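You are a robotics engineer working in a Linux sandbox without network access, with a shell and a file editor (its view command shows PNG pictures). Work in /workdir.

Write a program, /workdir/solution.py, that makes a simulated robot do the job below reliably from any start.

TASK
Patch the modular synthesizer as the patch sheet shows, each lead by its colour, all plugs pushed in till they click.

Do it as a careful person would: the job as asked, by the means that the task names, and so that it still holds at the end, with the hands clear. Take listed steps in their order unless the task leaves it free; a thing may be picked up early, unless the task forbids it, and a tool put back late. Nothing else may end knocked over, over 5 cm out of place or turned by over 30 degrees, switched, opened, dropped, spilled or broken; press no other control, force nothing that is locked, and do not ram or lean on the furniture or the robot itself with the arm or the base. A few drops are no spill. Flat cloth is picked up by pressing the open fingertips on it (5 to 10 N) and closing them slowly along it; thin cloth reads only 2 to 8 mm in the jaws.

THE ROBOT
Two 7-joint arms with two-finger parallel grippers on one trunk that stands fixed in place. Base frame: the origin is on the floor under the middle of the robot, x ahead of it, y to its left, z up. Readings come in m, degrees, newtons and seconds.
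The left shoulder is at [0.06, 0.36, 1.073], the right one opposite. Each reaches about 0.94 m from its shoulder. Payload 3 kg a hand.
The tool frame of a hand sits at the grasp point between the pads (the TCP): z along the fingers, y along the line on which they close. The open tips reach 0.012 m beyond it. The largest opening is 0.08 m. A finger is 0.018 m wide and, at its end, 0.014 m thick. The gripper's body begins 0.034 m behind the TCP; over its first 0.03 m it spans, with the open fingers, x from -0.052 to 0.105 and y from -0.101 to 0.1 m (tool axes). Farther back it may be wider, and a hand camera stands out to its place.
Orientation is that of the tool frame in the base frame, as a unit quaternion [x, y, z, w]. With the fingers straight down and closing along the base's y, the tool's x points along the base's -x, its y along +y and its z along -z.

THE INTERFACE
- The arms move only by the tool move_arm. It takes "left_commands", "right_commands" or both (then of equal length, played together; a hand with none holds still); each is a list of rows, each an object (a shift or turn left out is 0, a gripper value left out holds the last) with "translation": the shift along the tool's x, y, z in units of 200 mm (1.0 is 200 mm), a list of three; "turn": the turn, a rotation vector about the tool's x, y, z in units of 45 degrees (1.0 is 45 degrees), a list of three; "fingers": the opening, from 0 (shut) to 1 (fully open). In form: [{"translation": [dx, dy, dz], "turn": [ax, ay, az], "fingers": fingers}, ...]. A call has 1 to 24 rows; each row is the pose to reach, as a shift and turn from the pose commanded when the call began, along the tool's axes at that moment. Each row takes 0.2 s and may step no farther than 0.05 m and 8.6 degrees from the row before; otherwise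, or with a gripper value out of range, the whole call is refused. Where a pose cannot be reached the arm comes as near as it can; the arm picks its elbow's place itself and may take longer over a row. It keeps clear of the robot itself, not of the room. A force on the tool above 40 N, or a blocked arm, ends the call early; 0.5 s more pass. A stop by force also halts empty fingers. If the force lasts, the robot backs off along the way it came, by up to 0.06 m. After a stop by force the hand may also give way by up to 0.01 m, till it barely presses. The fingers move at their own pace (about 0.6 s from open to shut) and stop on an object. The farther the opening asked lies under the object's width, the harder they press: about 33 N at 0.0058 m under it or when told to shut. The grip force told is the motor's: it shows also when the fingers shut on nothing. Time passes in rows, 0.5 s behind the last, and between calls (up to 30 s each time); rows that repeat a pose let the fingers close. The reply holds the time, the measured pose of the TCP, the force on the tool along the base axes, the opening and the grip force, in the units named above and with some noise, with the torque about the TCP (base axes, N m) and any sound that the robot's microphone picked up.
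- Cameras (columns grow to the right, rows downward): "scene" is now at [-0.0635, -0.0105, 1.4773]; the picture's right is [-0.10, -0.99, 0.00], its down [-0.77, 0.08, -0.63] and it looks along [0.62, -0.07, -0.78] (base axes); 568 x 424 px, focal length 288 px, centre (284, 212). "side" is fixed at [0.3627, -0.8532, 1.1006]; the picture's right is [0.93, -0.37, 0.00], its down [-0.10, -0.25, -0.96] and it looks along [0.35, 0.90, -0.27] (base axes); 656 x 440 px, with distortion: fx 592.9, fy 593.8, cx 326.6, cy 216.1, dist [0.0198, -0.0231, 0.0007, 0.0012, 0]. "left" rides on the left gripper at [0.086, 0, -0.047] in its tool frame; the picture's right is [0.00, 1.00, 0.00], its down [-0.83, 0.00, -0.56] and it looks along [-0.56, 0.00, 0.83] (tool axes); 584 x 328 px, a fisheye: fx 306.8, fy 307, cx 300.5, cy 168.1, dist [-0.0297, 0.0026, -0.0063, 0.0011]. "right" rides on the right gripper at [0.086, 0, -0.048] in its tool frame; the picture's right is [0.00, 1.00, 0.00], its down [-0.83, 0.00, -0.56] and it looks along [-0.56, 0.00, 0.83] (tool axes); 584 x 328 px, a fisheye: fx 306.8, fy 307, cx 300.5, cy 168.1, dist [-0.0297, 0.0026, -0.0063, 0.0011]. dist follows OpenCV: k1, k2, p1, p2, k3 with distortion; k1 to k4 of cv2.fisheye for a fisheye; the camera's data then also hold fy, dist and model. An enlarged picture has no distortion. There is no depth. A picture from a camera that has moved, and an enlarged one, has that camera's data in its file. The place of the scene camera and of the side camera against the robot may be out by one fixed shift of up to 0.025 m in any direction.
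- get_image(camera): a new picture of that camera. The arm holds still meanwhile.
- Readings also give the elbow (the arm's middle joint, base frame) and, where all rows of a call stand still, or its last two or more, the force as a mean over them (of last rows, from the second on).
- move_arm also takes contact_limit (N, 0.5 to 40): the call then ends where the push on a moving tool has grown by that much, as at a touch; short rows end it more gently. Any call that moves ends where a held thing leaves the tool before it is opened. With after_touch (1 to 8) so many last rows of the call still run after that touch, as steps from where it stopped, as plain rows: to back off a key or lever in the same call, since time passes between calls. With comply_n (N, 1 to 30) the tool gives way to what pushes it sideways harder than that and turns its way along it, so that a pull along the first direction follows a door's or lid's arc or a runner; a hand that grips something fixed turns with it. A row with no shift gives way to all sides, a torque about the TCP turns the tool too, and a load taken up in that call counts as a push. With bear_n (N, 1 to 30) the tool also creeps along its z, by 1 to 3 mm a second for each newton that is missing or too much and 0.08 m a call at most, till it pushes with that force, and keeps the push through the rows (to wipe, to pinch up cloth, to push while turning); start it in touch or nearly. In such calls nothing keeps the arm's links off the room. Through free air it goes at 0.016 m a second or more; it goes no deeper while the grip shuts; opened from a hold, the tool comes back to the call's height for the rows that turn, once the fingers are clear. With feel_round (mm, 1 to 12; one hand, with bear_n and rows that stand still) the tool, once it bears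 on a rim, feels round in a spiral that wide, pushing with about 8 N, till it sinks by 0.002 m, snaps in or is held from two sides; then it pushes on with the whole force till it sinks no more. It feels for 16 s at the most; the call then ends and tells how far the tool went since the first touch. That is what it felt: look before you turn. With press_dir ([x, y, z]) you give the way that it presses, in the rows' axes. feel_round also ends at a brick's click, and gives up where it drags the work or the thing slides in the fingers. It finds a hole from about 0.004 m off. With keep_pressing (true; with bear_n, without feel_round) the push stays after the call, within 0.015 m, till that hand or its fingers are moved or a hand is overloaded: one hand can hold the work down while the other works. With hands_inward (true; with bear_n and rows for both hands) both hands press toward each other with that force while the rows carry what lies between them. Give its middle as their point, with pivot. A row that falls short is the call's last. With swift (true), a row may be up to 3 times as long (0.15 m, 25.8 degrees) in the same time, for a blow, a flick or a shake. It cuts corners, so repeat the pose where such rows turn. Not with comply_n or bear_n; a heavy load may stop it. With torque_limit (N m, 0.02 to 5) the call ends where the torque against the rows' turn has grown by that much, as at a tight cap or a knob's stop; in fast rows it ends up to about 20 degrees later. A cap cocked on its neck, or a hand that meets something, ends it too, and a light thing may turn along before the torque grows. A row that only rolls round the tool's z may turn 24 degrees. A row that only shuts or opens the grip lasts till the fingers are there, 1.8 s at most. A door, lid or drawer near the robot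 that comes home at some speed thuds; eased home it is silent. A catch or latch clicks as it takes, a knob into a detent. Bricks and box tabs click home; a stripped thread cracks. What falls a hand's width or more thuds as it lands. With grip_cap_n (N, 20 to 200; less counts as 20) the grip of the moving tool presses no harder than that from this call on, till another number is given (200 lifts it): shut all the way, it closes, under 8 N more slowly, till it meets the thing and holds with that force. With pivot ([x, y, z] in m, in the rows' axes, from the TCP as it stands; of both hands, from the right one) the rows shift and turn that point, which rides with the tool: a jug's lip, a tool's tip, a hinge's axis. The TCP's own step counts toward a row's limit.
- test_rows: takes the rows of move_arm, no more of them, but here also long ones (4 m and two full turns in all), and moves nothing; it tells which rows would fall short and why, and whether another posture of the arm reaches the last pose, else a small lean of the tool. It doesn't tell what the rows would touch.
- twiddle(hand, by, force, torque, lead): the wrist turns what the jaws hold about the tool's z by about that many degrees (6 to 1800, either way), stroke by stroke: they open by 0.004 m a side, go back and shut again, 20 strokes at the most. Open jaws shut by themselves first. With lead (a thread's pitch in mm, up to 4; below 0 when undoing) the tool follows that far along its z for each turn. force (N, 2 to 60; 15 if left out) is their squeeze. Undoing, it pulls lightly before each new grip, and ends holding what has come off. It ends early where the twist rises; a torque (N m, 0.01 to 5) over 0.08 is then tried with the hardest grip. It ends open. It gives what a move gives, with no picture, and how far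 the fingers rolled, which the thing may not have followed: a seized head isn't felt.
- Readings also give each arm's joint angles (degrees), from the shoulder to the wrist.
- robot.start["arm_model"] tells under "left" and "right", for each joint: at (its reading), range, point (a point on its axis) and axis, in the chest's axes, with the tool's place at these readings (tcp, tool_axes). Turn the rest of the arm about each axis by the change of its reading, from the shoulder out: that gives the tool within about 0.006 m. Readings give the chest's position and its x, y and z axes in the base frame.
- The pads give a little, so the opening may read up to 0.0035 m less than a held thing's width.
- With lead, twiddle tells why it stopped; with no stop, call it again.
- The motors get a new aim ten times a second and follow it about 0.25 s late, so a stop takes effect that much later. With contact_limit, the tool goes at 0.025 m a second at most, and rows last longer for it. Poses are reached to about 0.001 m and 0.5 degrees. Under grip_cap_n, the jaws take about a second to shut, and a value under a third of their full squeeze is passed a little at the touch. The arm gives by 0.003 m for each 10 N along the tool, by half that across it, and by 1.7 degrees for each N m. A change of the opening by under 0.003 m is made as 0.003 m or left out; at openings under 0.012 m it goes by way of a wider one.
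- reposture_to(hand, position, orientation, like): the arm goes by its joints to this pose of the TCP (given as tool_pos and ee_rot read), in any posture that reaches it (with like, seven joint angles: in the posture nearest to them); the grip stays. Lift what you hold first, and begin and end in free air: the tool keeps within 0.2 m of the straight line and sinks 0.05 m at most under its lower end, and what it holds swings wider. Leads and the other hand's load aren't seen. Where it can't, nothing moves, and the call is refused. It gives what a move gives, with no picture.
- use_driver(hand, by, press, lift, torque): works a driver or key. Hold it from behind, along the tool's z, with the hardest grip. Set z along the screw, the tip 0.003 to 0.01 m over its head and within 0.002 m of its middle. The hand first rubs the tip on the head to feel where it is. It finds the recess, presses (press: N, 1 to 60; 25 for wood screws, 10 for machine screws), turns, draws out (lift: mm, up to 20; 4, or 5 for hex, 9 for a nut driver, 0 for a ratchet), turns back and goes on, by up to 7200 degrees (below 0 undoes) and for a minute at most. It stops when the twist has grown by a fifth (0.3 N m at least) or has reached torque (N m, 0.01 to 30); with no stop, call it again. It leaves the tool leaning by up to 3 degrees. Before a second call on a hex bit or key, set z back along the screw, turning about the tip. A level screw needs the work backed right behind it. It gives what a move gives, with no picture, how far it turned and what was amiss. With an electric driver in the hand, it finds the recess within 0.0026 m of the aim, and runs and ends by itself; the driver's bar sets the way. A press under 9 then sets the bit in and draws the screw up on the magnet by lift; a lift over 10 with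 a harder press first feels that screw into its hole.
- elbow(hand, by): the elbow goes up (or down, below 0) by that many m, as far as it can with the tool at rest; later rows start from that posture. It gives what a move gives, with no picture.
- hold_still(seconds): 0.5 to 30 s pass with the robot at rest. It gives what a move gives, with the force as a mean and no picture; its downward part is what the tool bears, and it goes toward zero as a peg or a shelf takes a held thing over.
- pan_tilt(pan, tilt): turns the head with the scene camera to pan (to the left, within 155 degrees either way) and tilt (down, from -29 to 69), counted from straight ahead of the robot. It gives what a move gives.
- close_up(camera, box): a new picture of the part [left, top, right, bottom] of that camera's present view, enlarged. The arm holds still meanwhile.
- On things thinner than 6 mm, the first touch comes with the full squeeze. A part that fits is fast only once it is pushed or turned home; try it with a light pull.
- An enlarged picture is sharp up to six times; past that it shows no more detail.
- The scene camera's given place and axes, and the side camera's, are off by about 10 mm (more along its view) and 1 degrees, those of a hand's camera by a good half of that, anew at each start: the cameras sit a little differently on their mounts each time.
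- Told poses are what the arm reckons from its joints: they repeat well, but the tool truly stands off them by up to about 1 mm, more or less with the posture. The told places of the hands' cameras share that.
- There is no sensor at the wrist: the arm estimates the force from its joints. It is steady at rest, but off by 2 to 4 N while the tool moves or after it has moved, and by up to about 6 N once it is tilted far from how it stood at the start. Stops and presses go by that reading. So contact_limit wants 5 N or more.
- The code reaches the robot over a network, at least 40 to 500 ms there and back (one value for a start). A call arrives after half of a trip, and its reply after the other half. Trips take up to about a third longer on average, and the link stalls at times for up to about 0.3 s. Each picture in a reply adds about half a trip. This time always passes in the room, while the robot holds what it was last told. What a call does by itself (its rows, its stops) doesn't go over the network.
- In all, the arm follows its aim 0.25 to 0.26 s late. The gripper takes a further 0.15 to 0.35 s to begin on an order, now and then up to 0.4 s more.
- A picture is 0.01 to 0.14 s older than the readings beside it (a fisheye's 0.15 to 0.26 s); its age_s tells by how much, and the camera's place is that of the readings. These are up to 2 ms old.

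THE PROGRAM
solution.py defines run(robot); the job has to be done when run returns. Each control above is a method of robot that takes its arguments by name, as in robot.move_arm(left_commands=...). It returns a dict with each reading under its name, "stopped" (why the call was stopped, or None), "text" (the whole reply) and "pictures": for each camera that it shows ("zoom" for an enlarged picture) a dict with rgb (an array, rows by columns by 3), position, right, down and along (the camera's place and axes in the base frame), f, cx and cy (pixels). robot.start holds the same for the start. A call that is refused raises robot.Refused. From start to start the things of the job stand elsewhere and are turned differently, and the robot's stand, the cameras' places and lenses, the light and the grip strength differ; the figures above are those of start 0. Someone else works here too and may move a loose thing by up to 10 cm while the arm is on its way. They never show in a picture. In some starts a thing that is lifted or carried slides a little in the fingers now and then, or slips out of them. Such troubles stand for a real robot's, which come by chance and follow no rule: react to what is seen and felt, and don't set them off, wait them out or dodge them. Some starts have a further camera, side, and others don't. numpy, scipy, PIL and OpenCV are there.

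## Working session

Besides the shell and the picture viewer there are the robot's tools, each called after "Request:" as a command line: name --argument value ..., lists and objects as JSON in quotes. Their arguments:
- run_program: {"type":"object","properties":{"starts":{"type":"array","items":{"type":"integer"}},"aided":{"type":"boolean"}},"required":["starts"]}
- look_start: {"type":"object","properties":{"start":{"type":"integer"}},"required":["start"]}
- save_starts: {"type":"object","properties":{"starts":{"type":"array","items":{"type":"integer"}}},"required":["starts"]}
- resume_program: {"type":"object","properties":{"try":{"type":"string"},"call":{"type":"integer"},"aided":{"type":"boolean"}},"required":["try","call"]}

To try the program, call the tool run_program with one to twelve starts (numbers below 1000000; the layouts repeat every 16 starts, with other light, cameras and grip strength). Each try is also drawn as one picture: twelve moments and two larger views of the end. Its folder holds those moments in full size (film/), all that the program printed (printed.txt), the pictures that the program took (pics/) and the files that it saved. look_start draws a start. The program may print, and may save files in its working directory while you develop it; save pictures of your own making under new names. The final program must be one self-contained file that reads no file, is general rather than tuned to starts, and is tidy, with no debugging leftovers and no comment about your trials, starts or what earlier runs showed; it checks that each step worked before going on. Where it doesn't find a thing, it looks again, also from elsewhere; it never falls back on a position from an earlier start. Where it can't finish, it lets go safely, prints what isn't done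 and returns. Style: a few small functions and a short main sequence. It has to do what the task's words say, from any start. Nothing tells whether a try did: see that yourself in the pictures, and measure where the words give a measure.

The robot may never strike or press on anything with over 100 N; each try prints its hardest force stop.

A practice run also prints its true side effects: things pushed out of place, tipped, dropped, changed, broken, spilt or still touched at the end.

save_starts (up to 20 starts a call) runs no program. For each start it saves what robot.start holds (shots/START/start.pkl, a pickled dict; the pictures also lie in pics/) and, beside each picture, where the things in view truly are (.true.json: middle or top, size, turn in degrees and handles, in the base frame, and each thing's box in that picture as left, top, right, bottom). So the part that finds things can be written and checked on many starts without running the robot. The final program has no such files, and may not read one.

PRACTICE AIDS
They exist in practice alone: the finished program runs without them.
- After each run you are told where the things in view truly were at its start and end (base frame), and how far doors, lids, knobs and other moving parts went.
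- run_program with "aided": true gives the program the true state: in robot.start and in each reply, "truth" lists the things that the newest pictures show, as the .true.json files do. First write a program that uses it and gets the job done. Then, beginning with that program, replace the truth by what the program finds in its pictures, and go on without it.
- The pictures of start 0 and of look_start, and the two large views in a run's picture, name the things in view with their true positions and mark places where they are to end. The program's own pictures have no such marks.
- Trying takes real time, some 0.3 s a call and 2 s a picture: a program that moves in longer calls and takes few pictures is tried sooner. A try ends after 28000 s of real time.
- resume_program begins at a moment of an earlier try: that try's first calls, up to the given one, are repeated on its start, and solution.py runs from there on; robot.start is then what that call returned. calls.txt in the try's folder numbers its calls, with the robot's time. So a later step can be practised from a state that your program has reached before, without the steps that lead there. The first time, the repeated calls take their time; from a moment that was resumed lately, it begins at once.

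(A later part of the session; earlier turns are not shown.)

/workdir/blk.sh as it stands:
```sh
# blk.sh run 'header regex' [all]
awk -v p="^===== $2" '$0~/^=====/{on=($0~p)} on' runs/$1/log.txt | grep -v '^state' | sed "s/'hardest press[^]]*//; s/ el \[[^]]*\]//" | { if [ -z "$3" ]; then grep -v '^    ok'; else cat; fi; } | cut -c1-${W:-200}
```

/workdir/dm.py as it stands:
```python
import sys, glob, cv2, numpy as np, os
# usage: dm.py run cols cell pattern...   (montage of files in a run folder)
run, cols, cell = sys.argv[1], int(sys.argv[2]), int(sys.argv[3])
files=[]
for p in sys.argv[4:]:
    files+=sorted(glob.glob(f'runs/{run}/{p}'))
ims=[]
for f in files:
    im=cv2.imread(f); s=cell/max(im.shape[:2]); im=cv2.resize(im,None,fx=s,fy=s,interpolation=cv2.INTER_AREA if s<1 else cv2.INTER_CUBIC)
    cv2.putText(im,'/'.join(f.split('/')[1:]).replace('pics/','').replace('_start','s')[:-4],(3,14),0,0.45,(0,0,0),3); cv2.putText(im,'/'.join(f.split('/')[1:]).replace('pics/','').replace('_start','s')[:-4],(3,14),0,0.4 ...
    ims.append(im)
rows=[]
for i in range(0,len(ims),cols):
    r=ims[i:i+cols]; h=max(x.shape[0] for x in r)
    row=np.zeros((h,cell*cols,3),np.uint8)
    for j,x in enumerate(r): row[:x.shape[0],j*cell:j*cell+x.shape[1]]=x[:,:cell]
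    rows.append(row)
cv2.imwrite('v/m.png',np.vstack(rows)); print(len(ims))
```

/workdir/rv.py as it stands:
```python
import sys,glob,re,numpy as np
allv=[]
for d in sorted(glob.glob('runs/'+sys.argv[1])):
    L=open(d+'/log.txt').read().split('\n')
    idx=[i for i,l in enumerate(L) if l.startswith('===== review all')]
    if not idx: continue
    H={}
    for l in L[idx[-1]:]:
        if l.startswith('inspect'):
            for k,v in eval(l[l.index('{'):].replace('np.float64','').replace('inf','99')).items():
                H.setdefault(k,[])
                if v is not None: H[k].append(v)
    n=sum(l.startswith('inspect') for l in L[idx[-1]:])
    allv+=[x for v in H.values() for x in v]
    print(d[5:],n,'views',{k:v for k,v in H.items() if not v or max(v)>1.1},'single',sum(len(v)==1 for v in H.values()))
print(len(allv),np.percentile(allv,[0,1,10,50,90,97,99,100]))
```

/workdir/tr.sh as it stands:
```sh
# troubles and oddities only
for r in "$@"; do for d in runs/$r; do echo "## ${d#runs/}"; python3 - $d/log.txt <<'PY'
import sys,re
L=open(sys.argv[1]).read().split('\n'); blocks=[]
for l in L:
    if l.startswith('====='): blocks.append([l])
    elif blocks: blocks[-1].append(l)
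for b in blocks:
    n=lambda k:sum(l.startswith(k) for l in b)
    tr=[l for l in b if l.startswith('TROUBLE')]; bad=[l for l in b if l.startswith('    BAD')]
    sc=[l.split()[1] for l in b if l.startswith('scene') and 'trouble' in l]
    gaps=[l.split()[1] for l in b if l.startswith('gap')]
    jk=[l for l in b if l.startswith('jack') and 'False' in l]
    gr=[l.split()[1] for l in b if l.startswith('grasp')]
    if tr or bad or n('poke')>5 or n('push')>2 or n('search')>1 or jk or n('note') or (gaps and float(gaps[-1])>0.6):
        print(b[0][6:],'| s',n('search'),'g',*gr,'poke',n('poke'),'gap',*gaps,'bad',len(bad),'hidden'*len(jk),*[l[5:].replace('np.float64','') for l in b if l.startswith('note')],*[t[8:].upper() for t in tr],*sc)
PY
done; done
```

Request:
run_program --starts '[44,45,46,47,49,54,55,58,59,61,62,63]'

```text
start 44: the program ran to its end; ended at 1589 s after 1034 calls; force stops 0; side effects: none; picture: runs/028_start44/film.png
truly, at the start (base frame, m): yellow patch lead middle [0.745, 0.433, 0.744]; yellow plug middle [0.734, 0.339, 0.746], turned 41.0 degrees; yellow plug middle [0.693, 0.35, 0.745], turned -41.0 degrees; green patch lead middle [0.721, -0.383, 0.744]; green plug middle [0.701, -0.289, 0.746], turned -130.0 degrees; green plug middle [0.744, -0.29, 0.745], turned 170.0 degrees; red patch lead middle [0.79, 0.461, 0.744]; red plug middle [0.818, 0.364, 0.745], turned -165.0 degrees; red plug middle [0.778, 0.372, 0.745], turned -159.0 degrees; blue patch lead middle [0.603, 0.395, 0.743]; blue plug middle [0.624, 0.302, 0.745], turned -141.0 degrees; blue plug middle [0.58, 0.302, 0.745], turned -41.0 degrees; orange patch lead middle [0.689, -0.373, 0.743]; orange plug middle [0.612, -0.316, 0.745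], turned 177.0 degrees; orange plug middle [0.645, -0.287, 0.745], turned -178.0 degrees; purple patch lead middle [0.596, 0.013, 0.743]
truly, at the end (base frame, m): yellow patch lead middle [0.809, 0.118, 0.826]; yellow plug middle [0.781, 0.188, 0.804], turned 146.0 degrees; yellow plug middle [0.771, 0.104, 0.804], turned 176.0 degrees; green patch lead middle [0.776, 0.042, 0.851]; green plug middle [0.721, -0.018, 0.804], turned -162.0 degrees; green plug middle [0.736, 0.109, 0.804], turned -7.0 degrees; red patch lead middle [0.814, 0.099, 0.838]; red plug middle [0.767, 0.062, 0.803], turned -180.0 degrees; red plug middle [0.778, 0.152, 0.804], turned 17.0 degrees; blue patch lead middle [0.78, 0.146, 0.847]; blue plug middle [0.751, 0.24, 0.804], turned -32.0 degrees; blue plug middle [0.731, 0.066, 0.804], turned 174.0 degrees; orange patch lead middle [0.803, -0.019, 0.828]; orange plug middle [0.762, 0.026, 0.804], turned -10.0 degrees; orange plug middle [0.751, -0.069, 0.804], turned -28.0 degrees; purple patch lead middle [0.731, -0.046, 0.819]
All plugs are in.

start 45: the program ran to its end; ended at 1347 s after 742 calls; force stops 0; side effects: none; picture: runs/028_start45/film.png
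truly, at the start (base frame, m): yellow patch lead middle [0.715, 0.458, 0.743]; yellow plug middle [0.71, 0.362, 0.745], turned -56.0 degrees; yellow plug middle [0.668, 0.375, 0.745], turned -156.0 degrees; green patch lead middle [0.71, -0.336, 0.743]; green plug middle [0.679, -0.245, 0.745], turned 46.0 degrees; green plug middle [0.723, -0.241, 0.745], turned 146.0 degrees; red patch lead middle [0.866, 0.43, 0.743]; red plug middle [0.837, 0.339, 0.745], turned -171.0 degrees; red plug middle [0.799, 0.362, 0.745], turned -171.0 degrees; blue patch lead middle [0.642, 0.403, 0.743]; blue plug middle [0.637, 0.308, 0.745], turned -156.0 degrees; blue plug middle [0.595, 0.32, 0.745], turned -56.0 degrees; orange patch lead middle [0.538, -0.304, 0.743]; orange plug middle [0.558, -0.21, 0.745], turned 115.0 degrees; orange plug middle [0.597, -0.229, 0.745], turned 15.0 degrees; purple patch lead middle [0.641, 0.058, 0.743]
truly, at the end (base frame, m): yellow patch lead middle [0.825, 0.138, 0.832]; yellow plug middle [0.783, 0.188, 0.804], turned 14.0 degrees; yellow plug middle [0.774, 0.105, 0.804], turned -9.0 degrees; green patch lead middle [0.777, 0.031, 0.849]; green plug middle [0.724, -0.018, 0.804], turned 16.0 degrees; green plug middle [0.738, 0.109, 0.804], turned -123.0 degrees; red patch lead middle [0.814, 0.101, 0.835]; red plug middle [0.769, 0.062, 0.804], turned -175.0 degrees; red plug middle [0.779, 0.152, 0.804], turned 15.0 degrees; blue patch lead middle [0.785, 0.149, 0.846]; blue plug middle [0.733, 0.066, 0.804], turned 38.0 degrees; blue plug middle [0.752, 0.24, 0.804], turned -33.0 degrees; orange patch lead middle [0.807, -0.019, 0.834]; orange plug middle [0.765, 0.026, 0.804], turned -9.0 degrees; orange plug middle [0.755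, -0.069, 0.804], turned -29.0 degrees; purple patch lead middle [0.786, -0.038, 0.819]
All plugs are in.

start 46: the program ran to its end; ended at 1505 s after 811 calls; force stops 0; side effects: none; picture: runs/028_start46/film.png
truly, at the start (base frame, m): yellow patch lead middle [0.596, 0.18, 0.744]; yellow plug middle [0.592, 0.084, 0.745], turned -165.0 degrees; yellow plug middle [0.55, 0.097, 0.745], turned -166.0 degrees; green patch lead middle [0.633, -0.364, 0.743]; green plug middle [0.606, -0.272, 0.745], turned 43.0 degrees; green plug middle [0.65, -0.269, 0.745], turned 143.0 degrees; red patch lead middle [0.781, 0.35, 0.743]; red plug middle [0.804, 0.257, 0.745], turned -139.0 degrees; red plug middle [0.76, 0.256, 0.745], turned -139.0 degrees; blue patch lead middle [0.599, 0.282, 0.743]; blue plug middle [0.638, 0.194, 0.745], turned -30.0 degrees; blue plug middle [0.594, 0.186, 0.745], turned -46.0 degrees; orange patch lead middle [0.582, -0.431, 0.743]; orange plug middle [0.548, -0.342, 0.745], turned 147.0 degrees; orange plug middle [0.592, -0.336, 0.745], turned 47.0 degrees; purple patch lead middle [0.614, -0.09, 0.743]
truly, at the end (base frame, m): yellow patch lead middle [0.823, 0.029, 0.831]; yellow plug middle [0.778, 0.079, 0.804], turned 20.0 degrees; yellow plug middle [0.776, -0.005, 0.804], turned -20.0 degrees; green patch lead middle [0.754, -0.063, 0.821]; green plug middle [0.737, -0.131, 0.803], turned 24.0 degrees; green plug middle [0.74, -0.004, 0.804], turned -113.0 degrees; red patch lead middle [0.827, -0.009, 0.836]; red plug middle [0.775, -0.048, 0.804], turned 13.0 degrees; red plug middle [0.777, 0.043, 0.804], turned -22.0 degrees; blue patch lead middle [0.78, 0.037, 0.846]; blue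 plug middle [0.743, 0.128, 0.804], turned -26.0 degrees; blue plug middle [0.739, -0.047, 0.804], turned -174.0 degrees; orange patch lead middle [0.817, -0.133, 0.828]; orange plug middle [0.774, -0.084, 0.804], turned -6.0 degrees; orange plug middle [0.772, -0.18, 0.804], turned -24.0 degrees; purple patch lead middle [0.805, -0.142, 0.837]
All plugs are in.

start 47: the program ran to its end; ended at 1252 s after 771 calls; force stops 0; side effects: none; picture: runs/028_start47/film.png
truly, at the start (base frame, m): yellow patch lead middle [0.736, 0.454, 0.743]; yellow plug middle [0.727, 0.358, 0.745], turned -58.0 degrees; yellow plug middle [0.686, 0.372, 0.745], turned -158.0 degrees; green patch lead middle [0.596, -0.222, 0.743]; green plug middle [0.593, -0.126, 0.745], turned 32.0 degrees; green plug middle [0.636, -0.134, 0.745], turned 129.0 degrees; red patch lead middle [0.842, 0.411, 0.743]; red plug middle [0.845, 0.315, 0.745], turned -151.0 degrees; red plug middle [0.802, 0.324, 0.745], turned -151.0 degrees; blue patch lead middle [0.644, 0.364, 0.743]; blue plug middle [0.669, 0.272, 0.745], turned -138.0 degrees; blue plug middle [0.625, 0.271, 0.745], turned -39.0 degrees; orange patch lead middle [0.551, -0.324, 0.743]; orange plug middle [0.546, -0.228, 0.745], turned 29.0 degrees; orange plug middle [0.59, -0.237, 0.746], turned -100.0 degrees; purple patch lead middle [0.559, -0.053, 0.743]
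truly, at the end (base frame, m): yellow patch lead middle [0.804, 0.114, 0.826]; yellow plug middle [0.761, 0.176, 0.804], turned -25.0 degrees; yellow plug middle [0.766, 0.092, 0.804], turned -177.0 degrees; green patch lead middle [0.783, 0.024, 0.849]; green plug middle [0.737, -0.036, 0.803], turned 28.0 degrees; green plug middle [0.73, 0.09, 0.804], turned -65.0 degrees; red patch lead middle [0.809, 0.105, 0.843]; red plug middle [0.768, 0.049, 0.804], turned -164.0 degrees; red plug middle [0.763, 0.141, 0.804], turned 25.0 degrees; blue patch lead middle [0.767, 0.135, 0.845]; blue plug middle [0.723, 0.222, 0.804], turned -20.0 degrees; blue plug middle [0.732, 0.048, 0.804], turned -175.0 degrees; orange patch lead middle [0.812, -0.02, 0.821]; orange plug middle [0.77, 0.014, 0.804], turned -177.0 degrees; orange plug middle [0.775, -0.082, 0.804], turned 27.0 degrees; purple patch lead middle [0.801, -0.046, 0.82]
All plugs are in.

start 49: the program ran to its end; ended at 1346 s after 826 calls; force stops 0; side effects: none; picture: runs/028_start49/film.png
truly, at the start (base frame, m): yellow patch lead middle [0.651, 0.321, 0.743]; yellow plug middle [0.636, 0.226, 0.745], turned -63.0 degrees; yellow plug middle [0.595, 0.243, 0.745], turned -162.0 degrees; green patch lead middle [0.644, -0.185, 0.745]; green plug middle [0.572, -0.116, 0.745], turned 180.0 degrees; green plug middle [0.614, -0.103, 0.745], turned 161.0 degrees; red patch lead middle [0.888, 0.413, 0.743]; red plug middle [0.866, 0.32, 0.745], turned -167.0 degrees; red plug middle [0.827, 0.34, 0.745], turned -167.0 degrees; blue patch lead middle [0.588, 0.455, 0.743]; blue plug middle [0.609, 0.362, 0.745], turned -141.0 degrees; blue plug middle [0.565, 0.362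, 0.745], turned -41.0 degrees; orange patch lead middle [0.582, -0.303, 0.743]; orange plug middle [0.61, -0.211, 0.745], turned 110.0 degrees; orange plug middle [0.648, -0.233, 0.745], turned -8.0 degrees; purple patch lead middle [0.651, 0.054, 0.743]
truly, at the end (base frame, m): yellow patch lead middle [0.822, 0.133, 0.852]; yellow plug middle [0.776, 0.089, 0.804], turned -174.0 degrees; yellow plug middle [0.781, 0.173, 0.804], turned 21.0 degrees; green patch lead middle [0.784, 0.034, 0.856]; green plug middle [0.732, -0.035, 0.804], turned 22.0 degrees; green plug middle [0.74, 0.091, 0.803], turned -3.0 degrees; red patch lead middle [0.819, 0.076, 0.822]; red plug middle [0.773, 0.046, 0.804], turned 29.0 degrees; red plug middle [0.779, 0.137, 0.804], turned -26.0 degrees; blue patch lead middle [0.781, 0.131, 0.851]; blue plug middle [0.748, 0.223, 0.804], turned -28.0 degrees; blue plug middle [0.738, 0.048, 0.804], turned 177.0 degrees; orange patch lead middle [0.816, -0.035, 0.853]; orange plug middle [0.771, 0.01, 0.804], turned -178.0 degrees; orange plug middle [0.765, -0.086, 0.804], turned 16.0 degrees; purple patch lead middle [0.796, -0.057, 0.821]
All plugs are in.

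start 54: the program ran to its end; ended at 1193 s after 818 calls; force stops 0; side effects: none; picture: runs/028_start54/film.png
truly, at the start (base frame, m): yellow patch lead middle [0.686, 0.356, 0.743]; yellow plug middle [0.734, 0.273, 0.745], turned -23.0 degrees; yellow plug middle [0.692, 0.261, 0.745], turned -123.0 degrees; green patch lead middle [0.738, -0.486, 0.756]; green plug middle [0.686, -0.406, 0.746], turned 27.0 degrees; green plug middle [0.734, -0.394, 0.747], turned 5.0 degrees; red patch lead middle [0.901, 0.316, 0.743]; red plug middle [0.885, 0.222, 0.745], turned -163.0 degrees; red plug middle [0.844, 0.239, 0.745], turned -163.0 degrees; blue patch lead middle [0.597, 0.281, 0.743]; blue plug middle [0.651, 0.202, 0.745], turned -119.0 degrees; blue plug middle [0.609, 0.186, 0.745], turned -19.0 degrees; orange patch lead middle [0.621, -0.338, 0.743]; orange plug middle [0.591, -0.247, 0.745], turned 50.0 degrees; orange plug middle [0.635, -0.243, 0.745], turned 45.0 degrees; purple patch lead middle [0.59, -0.177, 0.743]
truly, at the end (base frame, m): yellow patch lead middle [0.765, 0.039, 0.82]; yellow plug middle [0.778, -0.011, 0.804], turned 143.0 degrees; yellow plug middle [0.783, 0.072, 0.804], turned -30.0 degrees; green patch lead middle [0.759, -0.056, 0.828]; green plug middle [0.742, -0.009, 0.804], turned 110.0 degrees; green plug middle [0.735, -0.136, 0.804], turned -158.0 degrees; red patch lead middle [0.824, -0.009, 0.822]; red plug middle [0.776, -0.054, 0.804], turned 80.0 degrees; red plug middle [0.781, 0.037, 0.804], turned -23.0 degrees; blue patch lead middle [0.784, 0.031, 0.839]; blue plug middle [0.75, 0.123, 0.803], turned -28.0 degrees; blue plug middle [0.74, -0.052, 0.803], turned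 179.0 degrees; orange patch lead middle [0.813, -0.132, 0.826]; orange plug middle [0.768, -0.186, 0.804], turned -25.0 degrees; orange plug middle [0.774, -0.09, 0.804], turned 150.0 degrees; purple patch lead middle [0.743, -0.165, 0.823]
All plugs are in.

start 55: the program ran to its end; ended at 1343 s after 752 calls; force stops 0; side effects: none; picture: runs/028_start55/film.png
truly, at the start (base frame, m): yellow patch lead middle [0.712, 0.42, 0.743]; yellow plug middle [0.711, 0.324, 0.745], turned -54.0 degrees; yellow plug middle [0.669, 0.335, 0.745], turned -154.0 degrees; green patch lead middle [0.637, -0.227, 0.743]; green plug middle [0.586, -0.143, 0.745], turned 140.0 degrees; green plug middle [0.63, -0.146, 0.745], turned 76.0 degrees; red patch lead middle [0.9, 0.435, 0.743]; red plug middle [0.899, 0.339, 0.745], turned -154.0 degrees; red plug middle [0.856, 0.35, 0.745], turned -153.0 degrees; blue patch lead middle [0.569, 0.292, 0.743]; blue plug middle [0.628, 0.217, 0.745], turned -115.0 degrees; blue plug middle [0.588, 0.198, 0.745], turned -15.0 degrees; orange patch lead middle [0.573, -0.318, 0.743]; orange plug middle [0.576, -0.222, 0.745], turned 125.0 degrees; orange plug middle [0.618, -0.233, 0.745], turned 3.0 degrees; purple patch lead middle [0.603, 0.001, 0.743]
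truly, at the end (base frame, m): yellow patch lead middle [0.799, 0.124, 0.825]; yellow plug middle [0.756, 0.088, 0.804], turned 60.0 degrees; yellow plug middle [0.745, 0.171, 0.804], turned -18.0 degrees; green patch lead middle [0.771, 0.04, 0.846]; green plug middle [0.737, -0.043, 0.803], turned 34.0 degrees; green plug middle [0.72, 0.083, 0.804], turned 30.0 degrees; red patch lead middle [0.8, 0.084, 0.819]; red plug middle [0.762, 0.045, 0.804], turned 40.0 degrees; red plug middle [0.75, 0.136, 0.804], turned -16.0 degrees; blue patch lead middle [0.756, 0.134, 0.843]; blue plug middle [0.726, 0.041, 0.804], turned 81.0 degrees; blue plug middle [0.703, 0.214, 0.804], turned -17.0 degrees; orange patch lead middle [0.81, -0.028, 0.868]; orange plug middle [0.766, 0.01, 0.804], turned -165.0 degrees; orange plug middle [0.779, -0.086, 0.804], turned 29.0 degrees; purple patch lead middle [0.804, -0.051, 0.82]
All plugs are in.

start 58: the program ran to its end; ended at 1536 s after 999 calls; force stops 0; side effects: none; picture: runs/028_start58/film.png
truly, at the start (base frame, m): yellow patch lead middle [0.698, 0.44, 0.743]; yellow plug middle [0.732, 0.351, 0.745], turned -33.0 degrees; yellow plug middle [0.689, 0.345, 0.745], turned -133.0 degrees; green patch lead middle [0.663, -0.174, 0.743]; green plug middle [0.609, -0.093, 0.745], turned 56.0 degrees; green plug middle [0.651, -0.081, 0.745], turned 160.0 degrees; red patch lead middle [0.766, 0.469, 0.743]; red plug middle [0.821, 0.39, 0.745], turned -118.0 degrees; red plug middle [0.78, 0.374, 0.745], turned -118.0 degrees; blue patch lead middle [0.509, 0.408, 0.742]; blue plug middle [0.583, 0.347, 0.745], turned 27.0 degrees; blue plug middle [0.547, 0.321, 0.745], turned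 27.0 degrees; orange patch lead middle [0.631, -0.295, 0.743]; orange plug middle [0.597, -0.205, 0.745], turned 148.0 degrees; orange plug middle [0.64, -0.2, 0.745], turned 48.0 degrees; purple patch lead middle [0.569, -0.011, 0.743]
truly, at the end (base frame, m): yellow patch lead middle [0.781, 0.17, 0.829]; yellow plug middle [0.77, 0.133, 0.804], turned 121.0 degrees; yellow plug middle [0.769, 0.218, 0.803], turned -27.0 degrees; green patch lead middle [0.739, 0.038, 0.842]; green plug middle [0.735, 0.006, 0.804], turned -25.0 degrees; green plug middle [0.734, 0.133, 0.805], turned 163.0 degrees; red patch lead middle [0.812, 0.136, 0.844]; red plug middle [0.77, 0.091, 0.804], turned -171.0 degrees; red plug middle [0.77, 0.182, 0.804], turned 21.0 degrees; blue patch lead middle [0.764, 0.166, 0.835]; blue plug middle [0.733, 0.265, 0.804], turned -23.0 degrees; blue plug middle [0.734, 0.09, 0.804], turned 25.0 degrees; orange patch lead middle [0.811, 0.01, 0.863]; orange plug middle [0.771, 0.055, 0.804], turned -152.0 degrees; orange plug middle [0.771, -0.041, 0.804], turned 18.0 degrees; purple patch lead middle [0.798, -0.004, 0.82]
All plugs are in.

start 59: the program ran to its end; ended at 1264 s after 748 calls; force stops 0; side effects: none; picture: runs/028_start59/film.png
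truly, at the start (base frame, m): yellow patch lead middle [0.76, 0.367, 0.744]; yellow plug middle [0.724, 0.277, 0.745], turned -43.0 degrees; yellow plug middle [0.688, 0.304, 0.746], turned -37.0 degrees; green patch lead middle [0.74, -0.416, 0.756]; green plug middle [0.668, -0.356, 0.745], turned 45.0 degrees; green plug middle [0.705, -0.329, 0.747], turned 19.0 degrees; red patch lead middle [0.765, 0.366, 0.745]; red plug middle [0.837, 0.308, 0.745], turned -52.0 degrees; red plug middle [0.809, 0.278, 0.746], turned 124.0 degrees; blue patch lead middle [0.535, 0.267, 0.743]; blue plug middle [0.576, 0.181, 0.745], turned -128.0 degrees; blue plug middle [0.533, 0.172, 0.745], turned -28.0 degrees; orange patch lead middle [0.545, -0.251, 0.743]; orange plug middle [0.554, -0.156, 0.745], turned 121.0 degrees; orange plug middle [0.596, -0.17, 0.745], turned 113.0 degrees; purple patch lead middle [0.599, -0.107, 0.743]
truly, at the end (base frame, m): yellow patch lead middle [0.793, 0.063, 0.828]; yellow plug middle [0.75, 0.122, 0.804], turned -115.0 degrees; yellow plug middle [0.752, 0.038, 0.803], turned -163.0 degrees; green patch lead middle [0.766, -0.031, 0.85]; green plug middle [0.717, 0.037, 0.803], turned 105.0 degrees; green plug middle [0.72, -0.09, 0.804], turned -153.0 degrees; red patch lead middle [0.795, 0.053, 0.848]; red plug middle [0.754, -0.005, 0.804], turned -159.0 degrees; red plug middle [0.751, 0.086, 0.804], turned 26.0 degrees; blue patch lead middle [0.753, 0.08, 0.848]; blue plug middle [0.713, 0.169, 0.804], turned -23.0 degrees; blue plug middle [0.718, -0.006, 0.803], turned -177.0 degrees; orange patch lead middle [0.799, -0.08, 0.833]; orange plug middle [0.758, -0.137, 0.804], turned -20.0 degrees; orange plug middle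 [0.755, -0.041, 0.804], turned 173.0 degrees; purple patch lead middle [0.784, -0.099, 0.821]
All plugs are in.

start 61: the program ran to its end; ended at 1285 s after 754 calls; force stops 0; side effects: none; picture: runs/028_start61/film.png
truly, at the start (base frame, m): yellow patch lead middle [0.715, 0.458, 0.743]; yellow plug middle [0.71, 0.362, 0.745], turned -56.0 degrees; yellow plug middle [0.668, 0.375, 0.745], turned -156.0 degrees; green patch lead middle [0.71, -0.336, 0.743]; green plug middle [0.679, -0.245, 0.745], turned 46.0 degrees; green plug middle [0.723, -0.241, 0.745], turned 146.0 degrees; red patch lead middle [0.866, 0.43, 0.743]; red plug middle [0.837, 0.339, 0.745], turned -171.0 degrees; red plug middle [0.799, 0.362, 0.745], turned -171.0 degrees; blue patch lead middle [0.642, 0.403, 0.743]; blue plug middle [0.637, 0.308, 0.745], turned -156.0 degrees; blue plug middle [0.595, 0.32, 0.745], turned -56.0 degrees; orange patch lead middle [0.538, -0.304, 0.743]; orange plug middle [0.558, -0.21, 0.745], turned 115.0 degrees; orange plug middle [0.597, -0.229, 0.745], turned 15.0 degrees; purple patch lead middle [0.641, 0.058, 0.743]
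truly, at the end (base frame, m): yellow patch lead middle [0.824, 0.135, 0.837]; yellow plug middle [0.783, 0.188, 0.804], turned 16.0 degrees; yellow plug middle [0.774, 0.105, 0.804], turned -28.0 degrees; green patch lead middle [0.779, 0.034, 0.85]; green plug middle [0.724, -0.018, 0.803], turned 17.0 degrees; green plug middle [0.738, 0.109, 0.804], turned -93.0 degrees; red patch lead middle [0.818, 0.107, 0.843]; red plug middle [0.769, 0.062, 0.804], turned -180.0 degrees; red plug middle [0.779, 0.152, 0.804], turned 15.0 degrees; blue patch lead middle [0.785, 0.15, 0.846]; blue plug middle [0.733, 0.066, 0.804], turned 62.0 degrees; blue plug middle [0.752, 0.24, 0.804], turned -31.0 degrees; orange patch lead middle [0.806, -0.025, 0.83]; orange plug middle [0.765, 0.026, 0.804], turned -2.0 degrees; orange plug middle [0.755, -0.069, 0.804], turned -29.0 degrees; purple patch lead middle [0.786, -0.03, 0.821]
All plugs are in.

start 62: the program ran to its end; ended at 1264 s after 767 calls; force stops 0; side effects: none; picture: runs/028_start62/film.png
truly, at the start (base frame, m): yellow patch lead middle [0.596, 0.18, 0.744]; yellow plug middle [0.592, 0.084, 0.745], turned -165.0 degrees; yellow plug middle [0.55, 0.097, 0.745], turned -166.0 degrees; green patch lead middle [0.633, -0.364, 0.743]; green plug middle [0.606, -0.271, 0.745], turned 43.0 degrees; green plug middle [0.65, -0.269, 0.745], turned 143.0 degrees; red patch lead middle [0.781, 0.35, 0.743]; red plug middle [0.804, 0.257, 0.745], turned -139.0 degrees; red plug middle [0.76, 0.256, 0.745], turned -139.0 degrees; blue patch lead middle [0.599, 0.282, 0.743]; blue plug middle [0.637, 0.194, 0.745], turned -30.0 degrees; blue plug middle [0.594, 0.187, 0.745],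 turned -46.0 degrees; orange patch lead middle [0.582, -0.431, 0.743]; orange plug middle [0.548, -0.341, 0.745], turned 147.0 degrees; orange plug middle [0.592, -0.336, 0.745], turned 47.0 degrees; purple patch lead middle [0.614, -0.09, 0.743]
truly, at the end (base frame, m): yellow patch lead middle [0.823, 0.028, 0.832]; yellow plug middle [0.778, 0.079, 0.804], turned 22.0 degrees; yellow plug middle [0.776, -0.005, 0.804], turned -23.0 degrees; green patch lead middle [0.773, -0.059, 0.83]; green plug middle [0.737, -0.131, 0.804], turned 24.0 degrees; green plug middle [0.74, -0.004, 0.804], turned -85.0 degrees; red patch lead middle [0.752, 0.014, 0.819]; red plug middle [0.775, -0.048, 0.804], turned -175.0 degrees; red plug middle [0.777, 0.043, 0.804], turned 26.0 degrees; blue patch lead middle [0.782, 0.041, 0.844]; blue plug middle [0.739, -0.047, 0.804], turned 54.0 degrees; blue plug middle [0.743, 0.128, 0.804], turned -25.0 degrees; orange patch lead middle [0.818, -0.132, 0.827]; orange plug middle [0.774, -0.084, 0.804], turned -7.0 degrees; orange plug middle [0.772, -0.18, 0.804], turned -29.0 degrees; purple patch lead middle [0.805, -0.143, 0.838]
All plugs are in.

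start 63: the program ran to its end; ended at 1273 s after 744 calls; force stops 0; side effects: none; picture: runs/028_start63/film.png
truly, at the start (base frame, m): yellow patch lead middle [0.736, 0.454, 0.743]; yellow plug middle [0.727, 0.358, 0.745], turned -59.0 degrees; yellow plug middle [0.686, 0.372, 0.745], turned -158.0 degrees; green patch lead middle [0.596, -0.222, 0.743]; green plug middle [0.593, -0.126, 0.745], turned 32.0 degrees; green plug middle [0.636, -0.135, 0.745], turned 129.0 degrees; red patch lead middle [0.842, 0.41, 0.743]; red plug middle [0.845, 0.315, 0.745], turned -151.0 degrees; red plug middle [0.802, 0.323, 0.745], turned -151.0 degrees; blue patch lead middle [0.644, 0.364, 0.743]; blue plug middle [0.669, 0.272, 0.745], turned -138.0 degrees; blue plug middle [0.625, 0.271, 0.745], turned -39.0 degrees; orange patch lead middle [0.551, -0.324, 0.743]; orange plug middle [0.546, -0.228, 0.745], turned 29.0 degrees; orange plug middle [0.589, -0.237, 0.746], turned -100.0 degrees; purple patch lead middle [0.559, -0.053, 0.743]
truly, at the end (base frame, m): yellow patch lead middle [0.805, 0.116, 0.826]; yellow plug middle [0.766, 0.092, 0.804], turned 71.0 degrees; yellow plug middle [0.761, 0.176, 0.804], turned -20.0 degrees; green patch lead middle [0.784, 0.024, 0.849]; green plug middle [0.737, -0.037, 0.804], turned 25.0 degrees; green plug middle [0.73, 0.09, 0.804], turned -46.0 degrees; red patch lead middle [0.81, 0.103, 0.843]; red plug middle [0.768, 0.049, 0.804], turned -161.0 degrees; red plug middle [0.763, 0.14, 0.804], turned 25.0 degrees; blue patch lead middle [0.769, 0.138, 0.845]; blue plug middle [0.732, 0.047, 0.804], turned 76.0 degrees; blue plug middle [0.723, 0.222, 0.804], turned -24.0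 degrees; orange patch lead middle [0.812, -0.021, 0.821]; orange plug middle [0.77, 0.013, 0.803], turned -178.0 degrees; orange plug middle [0.775, -0.083, 0.804], turned 29.0 degrees; purple patch lead middle [0.802, -0.047, 0.819]
All plugs are in.
```

```bash
cd /workdir; sh tr.sh '028_*' | cut -c1-300; python3 rv.py '028_*'; sh blk.sh 028_start58 'green KEYS GATE' | grep -E "^(=====|push|gap|inspect|note)" | sed 's/np.float64//g' | cut -c1-150 | tail -22
```

```text
## 028_start44
pink VCA OUT 0 572.1 | s 1 g 10.4 15.5 poke 0 gap bad 1  tracked 0.0005 [5, 5] 0.33 THE FINGERS LANDED ON SOMETHING 53
green ENV GATE 0 838.1 | s 1 g 5.1 34.7 poke 0 gap bad 0  tracked 0.0008 [5, 2] 0.19 THE PLUG IS NOT IN THE FINGERS 79
green ENV GATE 0 902.4 | s 1 g 3.5 35.4 poke 0 gap bad 0  tracked 0.0005 [5, 2] 0.31 THE PLUG IS NOT IN THE FINGERS 84
green ENV GATE 0 969.2 | s 1 g 9.6 38.0 poke 0 gap bad 0  tracked 0.0006 [5, 2] 0.15 THE PLUG IS NOT IN THE FINGERS 89
green ENV GATE 0 1036.7 | s 1 g 5.9 27.8 poke 0 gap bad 0  tracked 0.0008 [5, 2] 0.23 THE PLUG IS NOT IN THE FINGERS 94
green ENV GATE 0 1105.5 | s 1 g 6.4 36.1 poke 0 gap bad 0  tracked 0.0005 [5, 2] 0.76 THE PLUG IS NOT IN THE FINGERS 99
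green ENV GATE 0 1171.5 | s 1 g 5.9 35.9 poke 0 gap bad 0  tracked 0.0005 [5, 2] 0.35 THE PLUG IS NOT IN THE FINGERS 104
## 028_start45
## 028_start46
blue FILTER CV 0 1296.2 | s 1 g 4.6 3.9 poke 4 gap 1.6 1.7 1.6 3.8 3.9 -1.1 bad 0 hiddenhidden sweep (0, 1) 0.0
## 028_start47
purple ENV OUT 0 772.6 | s 1 g 4.7 3.2 poke 2 gap 6.4 2.8 -1.7 bad 0 
## 028_start49
orange VCA IN 0 201.2 | s 1 g 4.7 31.7 poke 0 gap bad 0  tracked 0.0005 [7, 7] 0.31 THE OTHER HAND MISSED THE PIN 19
## 028_start54
review all 0 0 | s 0 g poke 0 gap bad 0  unseen {'KEYS PITCH'}
## 028_start55
## 028_start58
blue FILTER CV 0 1032.4 | s 1 g 0.5 0.4 poke 11 gap 2.2 1.9 2.1 2.4 2.4 2.7 3.1 3.0 3.0 2.6 2.6 2.1 bad 0  sweep (0, 1) 0.0 sweep (1, 0) -30 sweep (0, -1) 30 across 121 {'green': 0.22} tracked 0.0005 [2, 1] 0.4 ('GREEN', 'FILTER CV') 122
green KEYS GATE 0 1414.6 | s 1 g 5.5 7.0 poke 2 gap -1.4 bad 1 
## 028_start59
## 028_start61
## 028_start62
purple VCA CV 0 721.5 | s 1 g 6.8 10.9 poke 2 gap -0.6 bad 1 
## 028_start63
028_start44 10 views {'ENV OUT': [3.8, 0.6]} single 8
028_start45 9 views {} single 9
028_start46 10 views {} single 7
028_start47 9 views {'KEYS PITCH': [1.4, -0.6]} single 6
028_start49 9 views {} single 7
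028_start54 11 views {'KEYS PITCH': [], 'ENV OUT': [2.2, -0.4]} single 6
028_start55 8 views {} single 7
028_start58 9 views {} single 8
028_start59 9 views {} single 8
028_start61 8 views {} single 7
028_start62 10 views {'KEYS GATE': [-0.6, 1.2, 0.2, -0.6]} single 8
028_start63 9 views {} single 9
314 [-1.8   -1.4   -1.    -0.4    0.4    0.722  1.174  3.8  ]
===== green KEYS GATE 0 878.8
push True [ -0.1015  -0.0985 -15.3879] [ 2.7 -0.9  9.4]
gap -1.4 [ 0.1 -2.3 -0.3]
inspect 84 KEYS GATE 0 {'KEYS GATE': (-0.6)}
inspect 85 ENV GATE 0 {'ENV GATE': (-1.2)}
===== green KEYS GATE 0 1414.6
push True [ -0.4014  -0.0941 -15.4293] [ 1.  -1.3 11.6]
gap -1.4 [ 1.7 -1.9  1.3]
inspect 141 KEYS GATE 0 {'KEYS GATE': (0.8)}
inspect 142 ENV GATE 0 {'ENV GATE': (-1.2)}
```

```bash
cd /workdir; sh blk.sh 028_start44 'green ENV GATE' | grep -E "^(=====|grasp|short|show)" | cut -c1-120 | head -48; python3 dm.py 028_start44 4 400 'd078*' 'd083*' 'd088*' 'd093*' 'd098*' 'd103*' 'd108*' 'd052*' '../028_start49/d01[6-9]*' '../028_start58/d14[0-1]*' '../028_start58/d14[5-6]*'
```

```text
===== green ENV GATE 0 838.1
grasp 5.1 right [ 0.709  -0.2968  0.7571] [-57. -15.   0.]
show 77 pick 0.647 [ 0.525 -0.023 -0.051] 106.5 [-0.182  0.957  0.226]
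show 78 pick 0.626 [ 0.525 -0.023 -0.051] 107.2 [-0.154  0.979  0.137]
grasp 34.7 right [ 0.7041 -0.2951  0.7628] [-73.  -6.  -9.]
short by -8.924171810287262e-05
===== green ENV GATE 0 902.4
grasp 3.5 right [ 0.708  -0.2879  0.7549] [-57. -15.   0.]
show 82 pick 0.653 [ 0.522 -0.02  -0.052] 112.6 [-0.024  0.005  1.   ]
show 83 pick 0.641 [ 0.522 -0.021 -0.05 ] 112.0 [-0.042 -0.017  0.999]
grasp 35.4 right [ 0.7072 -0.291   0.7618] [-68.   0.  -9.]
short by 0.00031381625665494184
===== green ENV GATE 0 969.2
grasp 9.6 right [ 0.7104 -0.2872  0.758 ] [-55. -15.  -9.]
show 87 pick 0.872 [ 0.519  0.005 -0.051] 100.9 [0.053 0.092 0.994]
show 88 pick 0.841 [ 0.519  0.004 -0.05 ] 100.7 [0.047 0.067 0.997]
grasp 38.0 right [ 0.7332 -0.2922  0.762 ] [-79.  -5.   9.]
short by 0.00021821106909736265
===== green ENV GATE 0 1036.7
grasp 5.9 right [ 0.7144 -0.2875  0.7533] [-45.  -2.   0.]
show 92 pick 0.876 [ 0.516  0.014 -0.049] 97.1 [0.105 0.046 0.993]
show 93 pick 0.807 [ 0.516  0.012 -0.046] 98.3 [0.13  0.099 0.987]
grasp 27.8 right [ 0.7397 -0.2842  0.7595] [-58.   3.  17.]
short by -7.668745917843722e-06
===== green ENV GATE 0 1105.5
grasp 6.4 right [ 0.7372 -0.297   0.7572] [-77. -15.   0.]
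show 97 pick 0.836 [ 0.524 -0.012 -0.05 ] 123.8 [ 0.059 -0.022  0.998]
show 98 pick 0.827 [ 0.524 -0.012 -0.05 ] 123.5 [ 0.014 -0.083  0.996]
grasp 36.1 right [ 0.7182 -0.2936  0.762 ] [-57.  -3.  -9.]
short by 0.0005552363277465666
===== green ENV GATE 0 1171.5
grasp 5.9 right [ 0.7198 -0.2886  0.7533] [-35.  -2.   0.]
show 102 pick 0.741 [ 0.521 -0.008 -0.05 ] 123.7 [0.045 0.178 0.983]
show 103 pick 0.781 [ 0.521 -0.009 -0.05 ] 123.0 [0.023 0.15  0.988]
grasp 35.9 right [ 0.7219 -0.2918  0.7619] [-57.  -3.  -9.]
short by 0.00027063967839324743
===== green ENV GATE 0 1237.1
grasp 4.5 right [ 0.7237 -0.2867  0.7533] [-47.  -2.   0.]
show 107 pick 0.837 [ 0.52  -0.005 -0.05 ] 124.7 [ 0.035 -0.008  0.999]
show 108 pick 0.768 [ 0.52  -0.006 -0.048] 125.1 [ 0.082 -0.052  0.995]
grasp 10.8 right [ 0.7246 -0.2855  0.754 ] [-31.  -7.   0.]
short by 0.0031285735802534242
show 109 held 0.876 [ 4.   0.4 10.3] 70.7 [17.2  0.3 14.9] 0.0102 [ 0.02  -0.033]
show 110 held 0.903 [ 9.6  0.7 19.1] 24.5 [15.4  0.4 31.8] 0.0102 [-0.259 -0.116]
show 111 held 0.922 [10.1  1.4 18.7] 24.0 [15.8  1.4 31.5] 0.0102 [0. 0.]
show 112 held 0.9 [10.2  1.5 18.5] 23.9 [15.9  1.5 31.3] 0.0102 [0. 0.]
show 113 held 0.974 [10.2  1.5 18.8] 24.0 [15.9  1.6 31.6] 0.0182 [0. 0.]
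16
```

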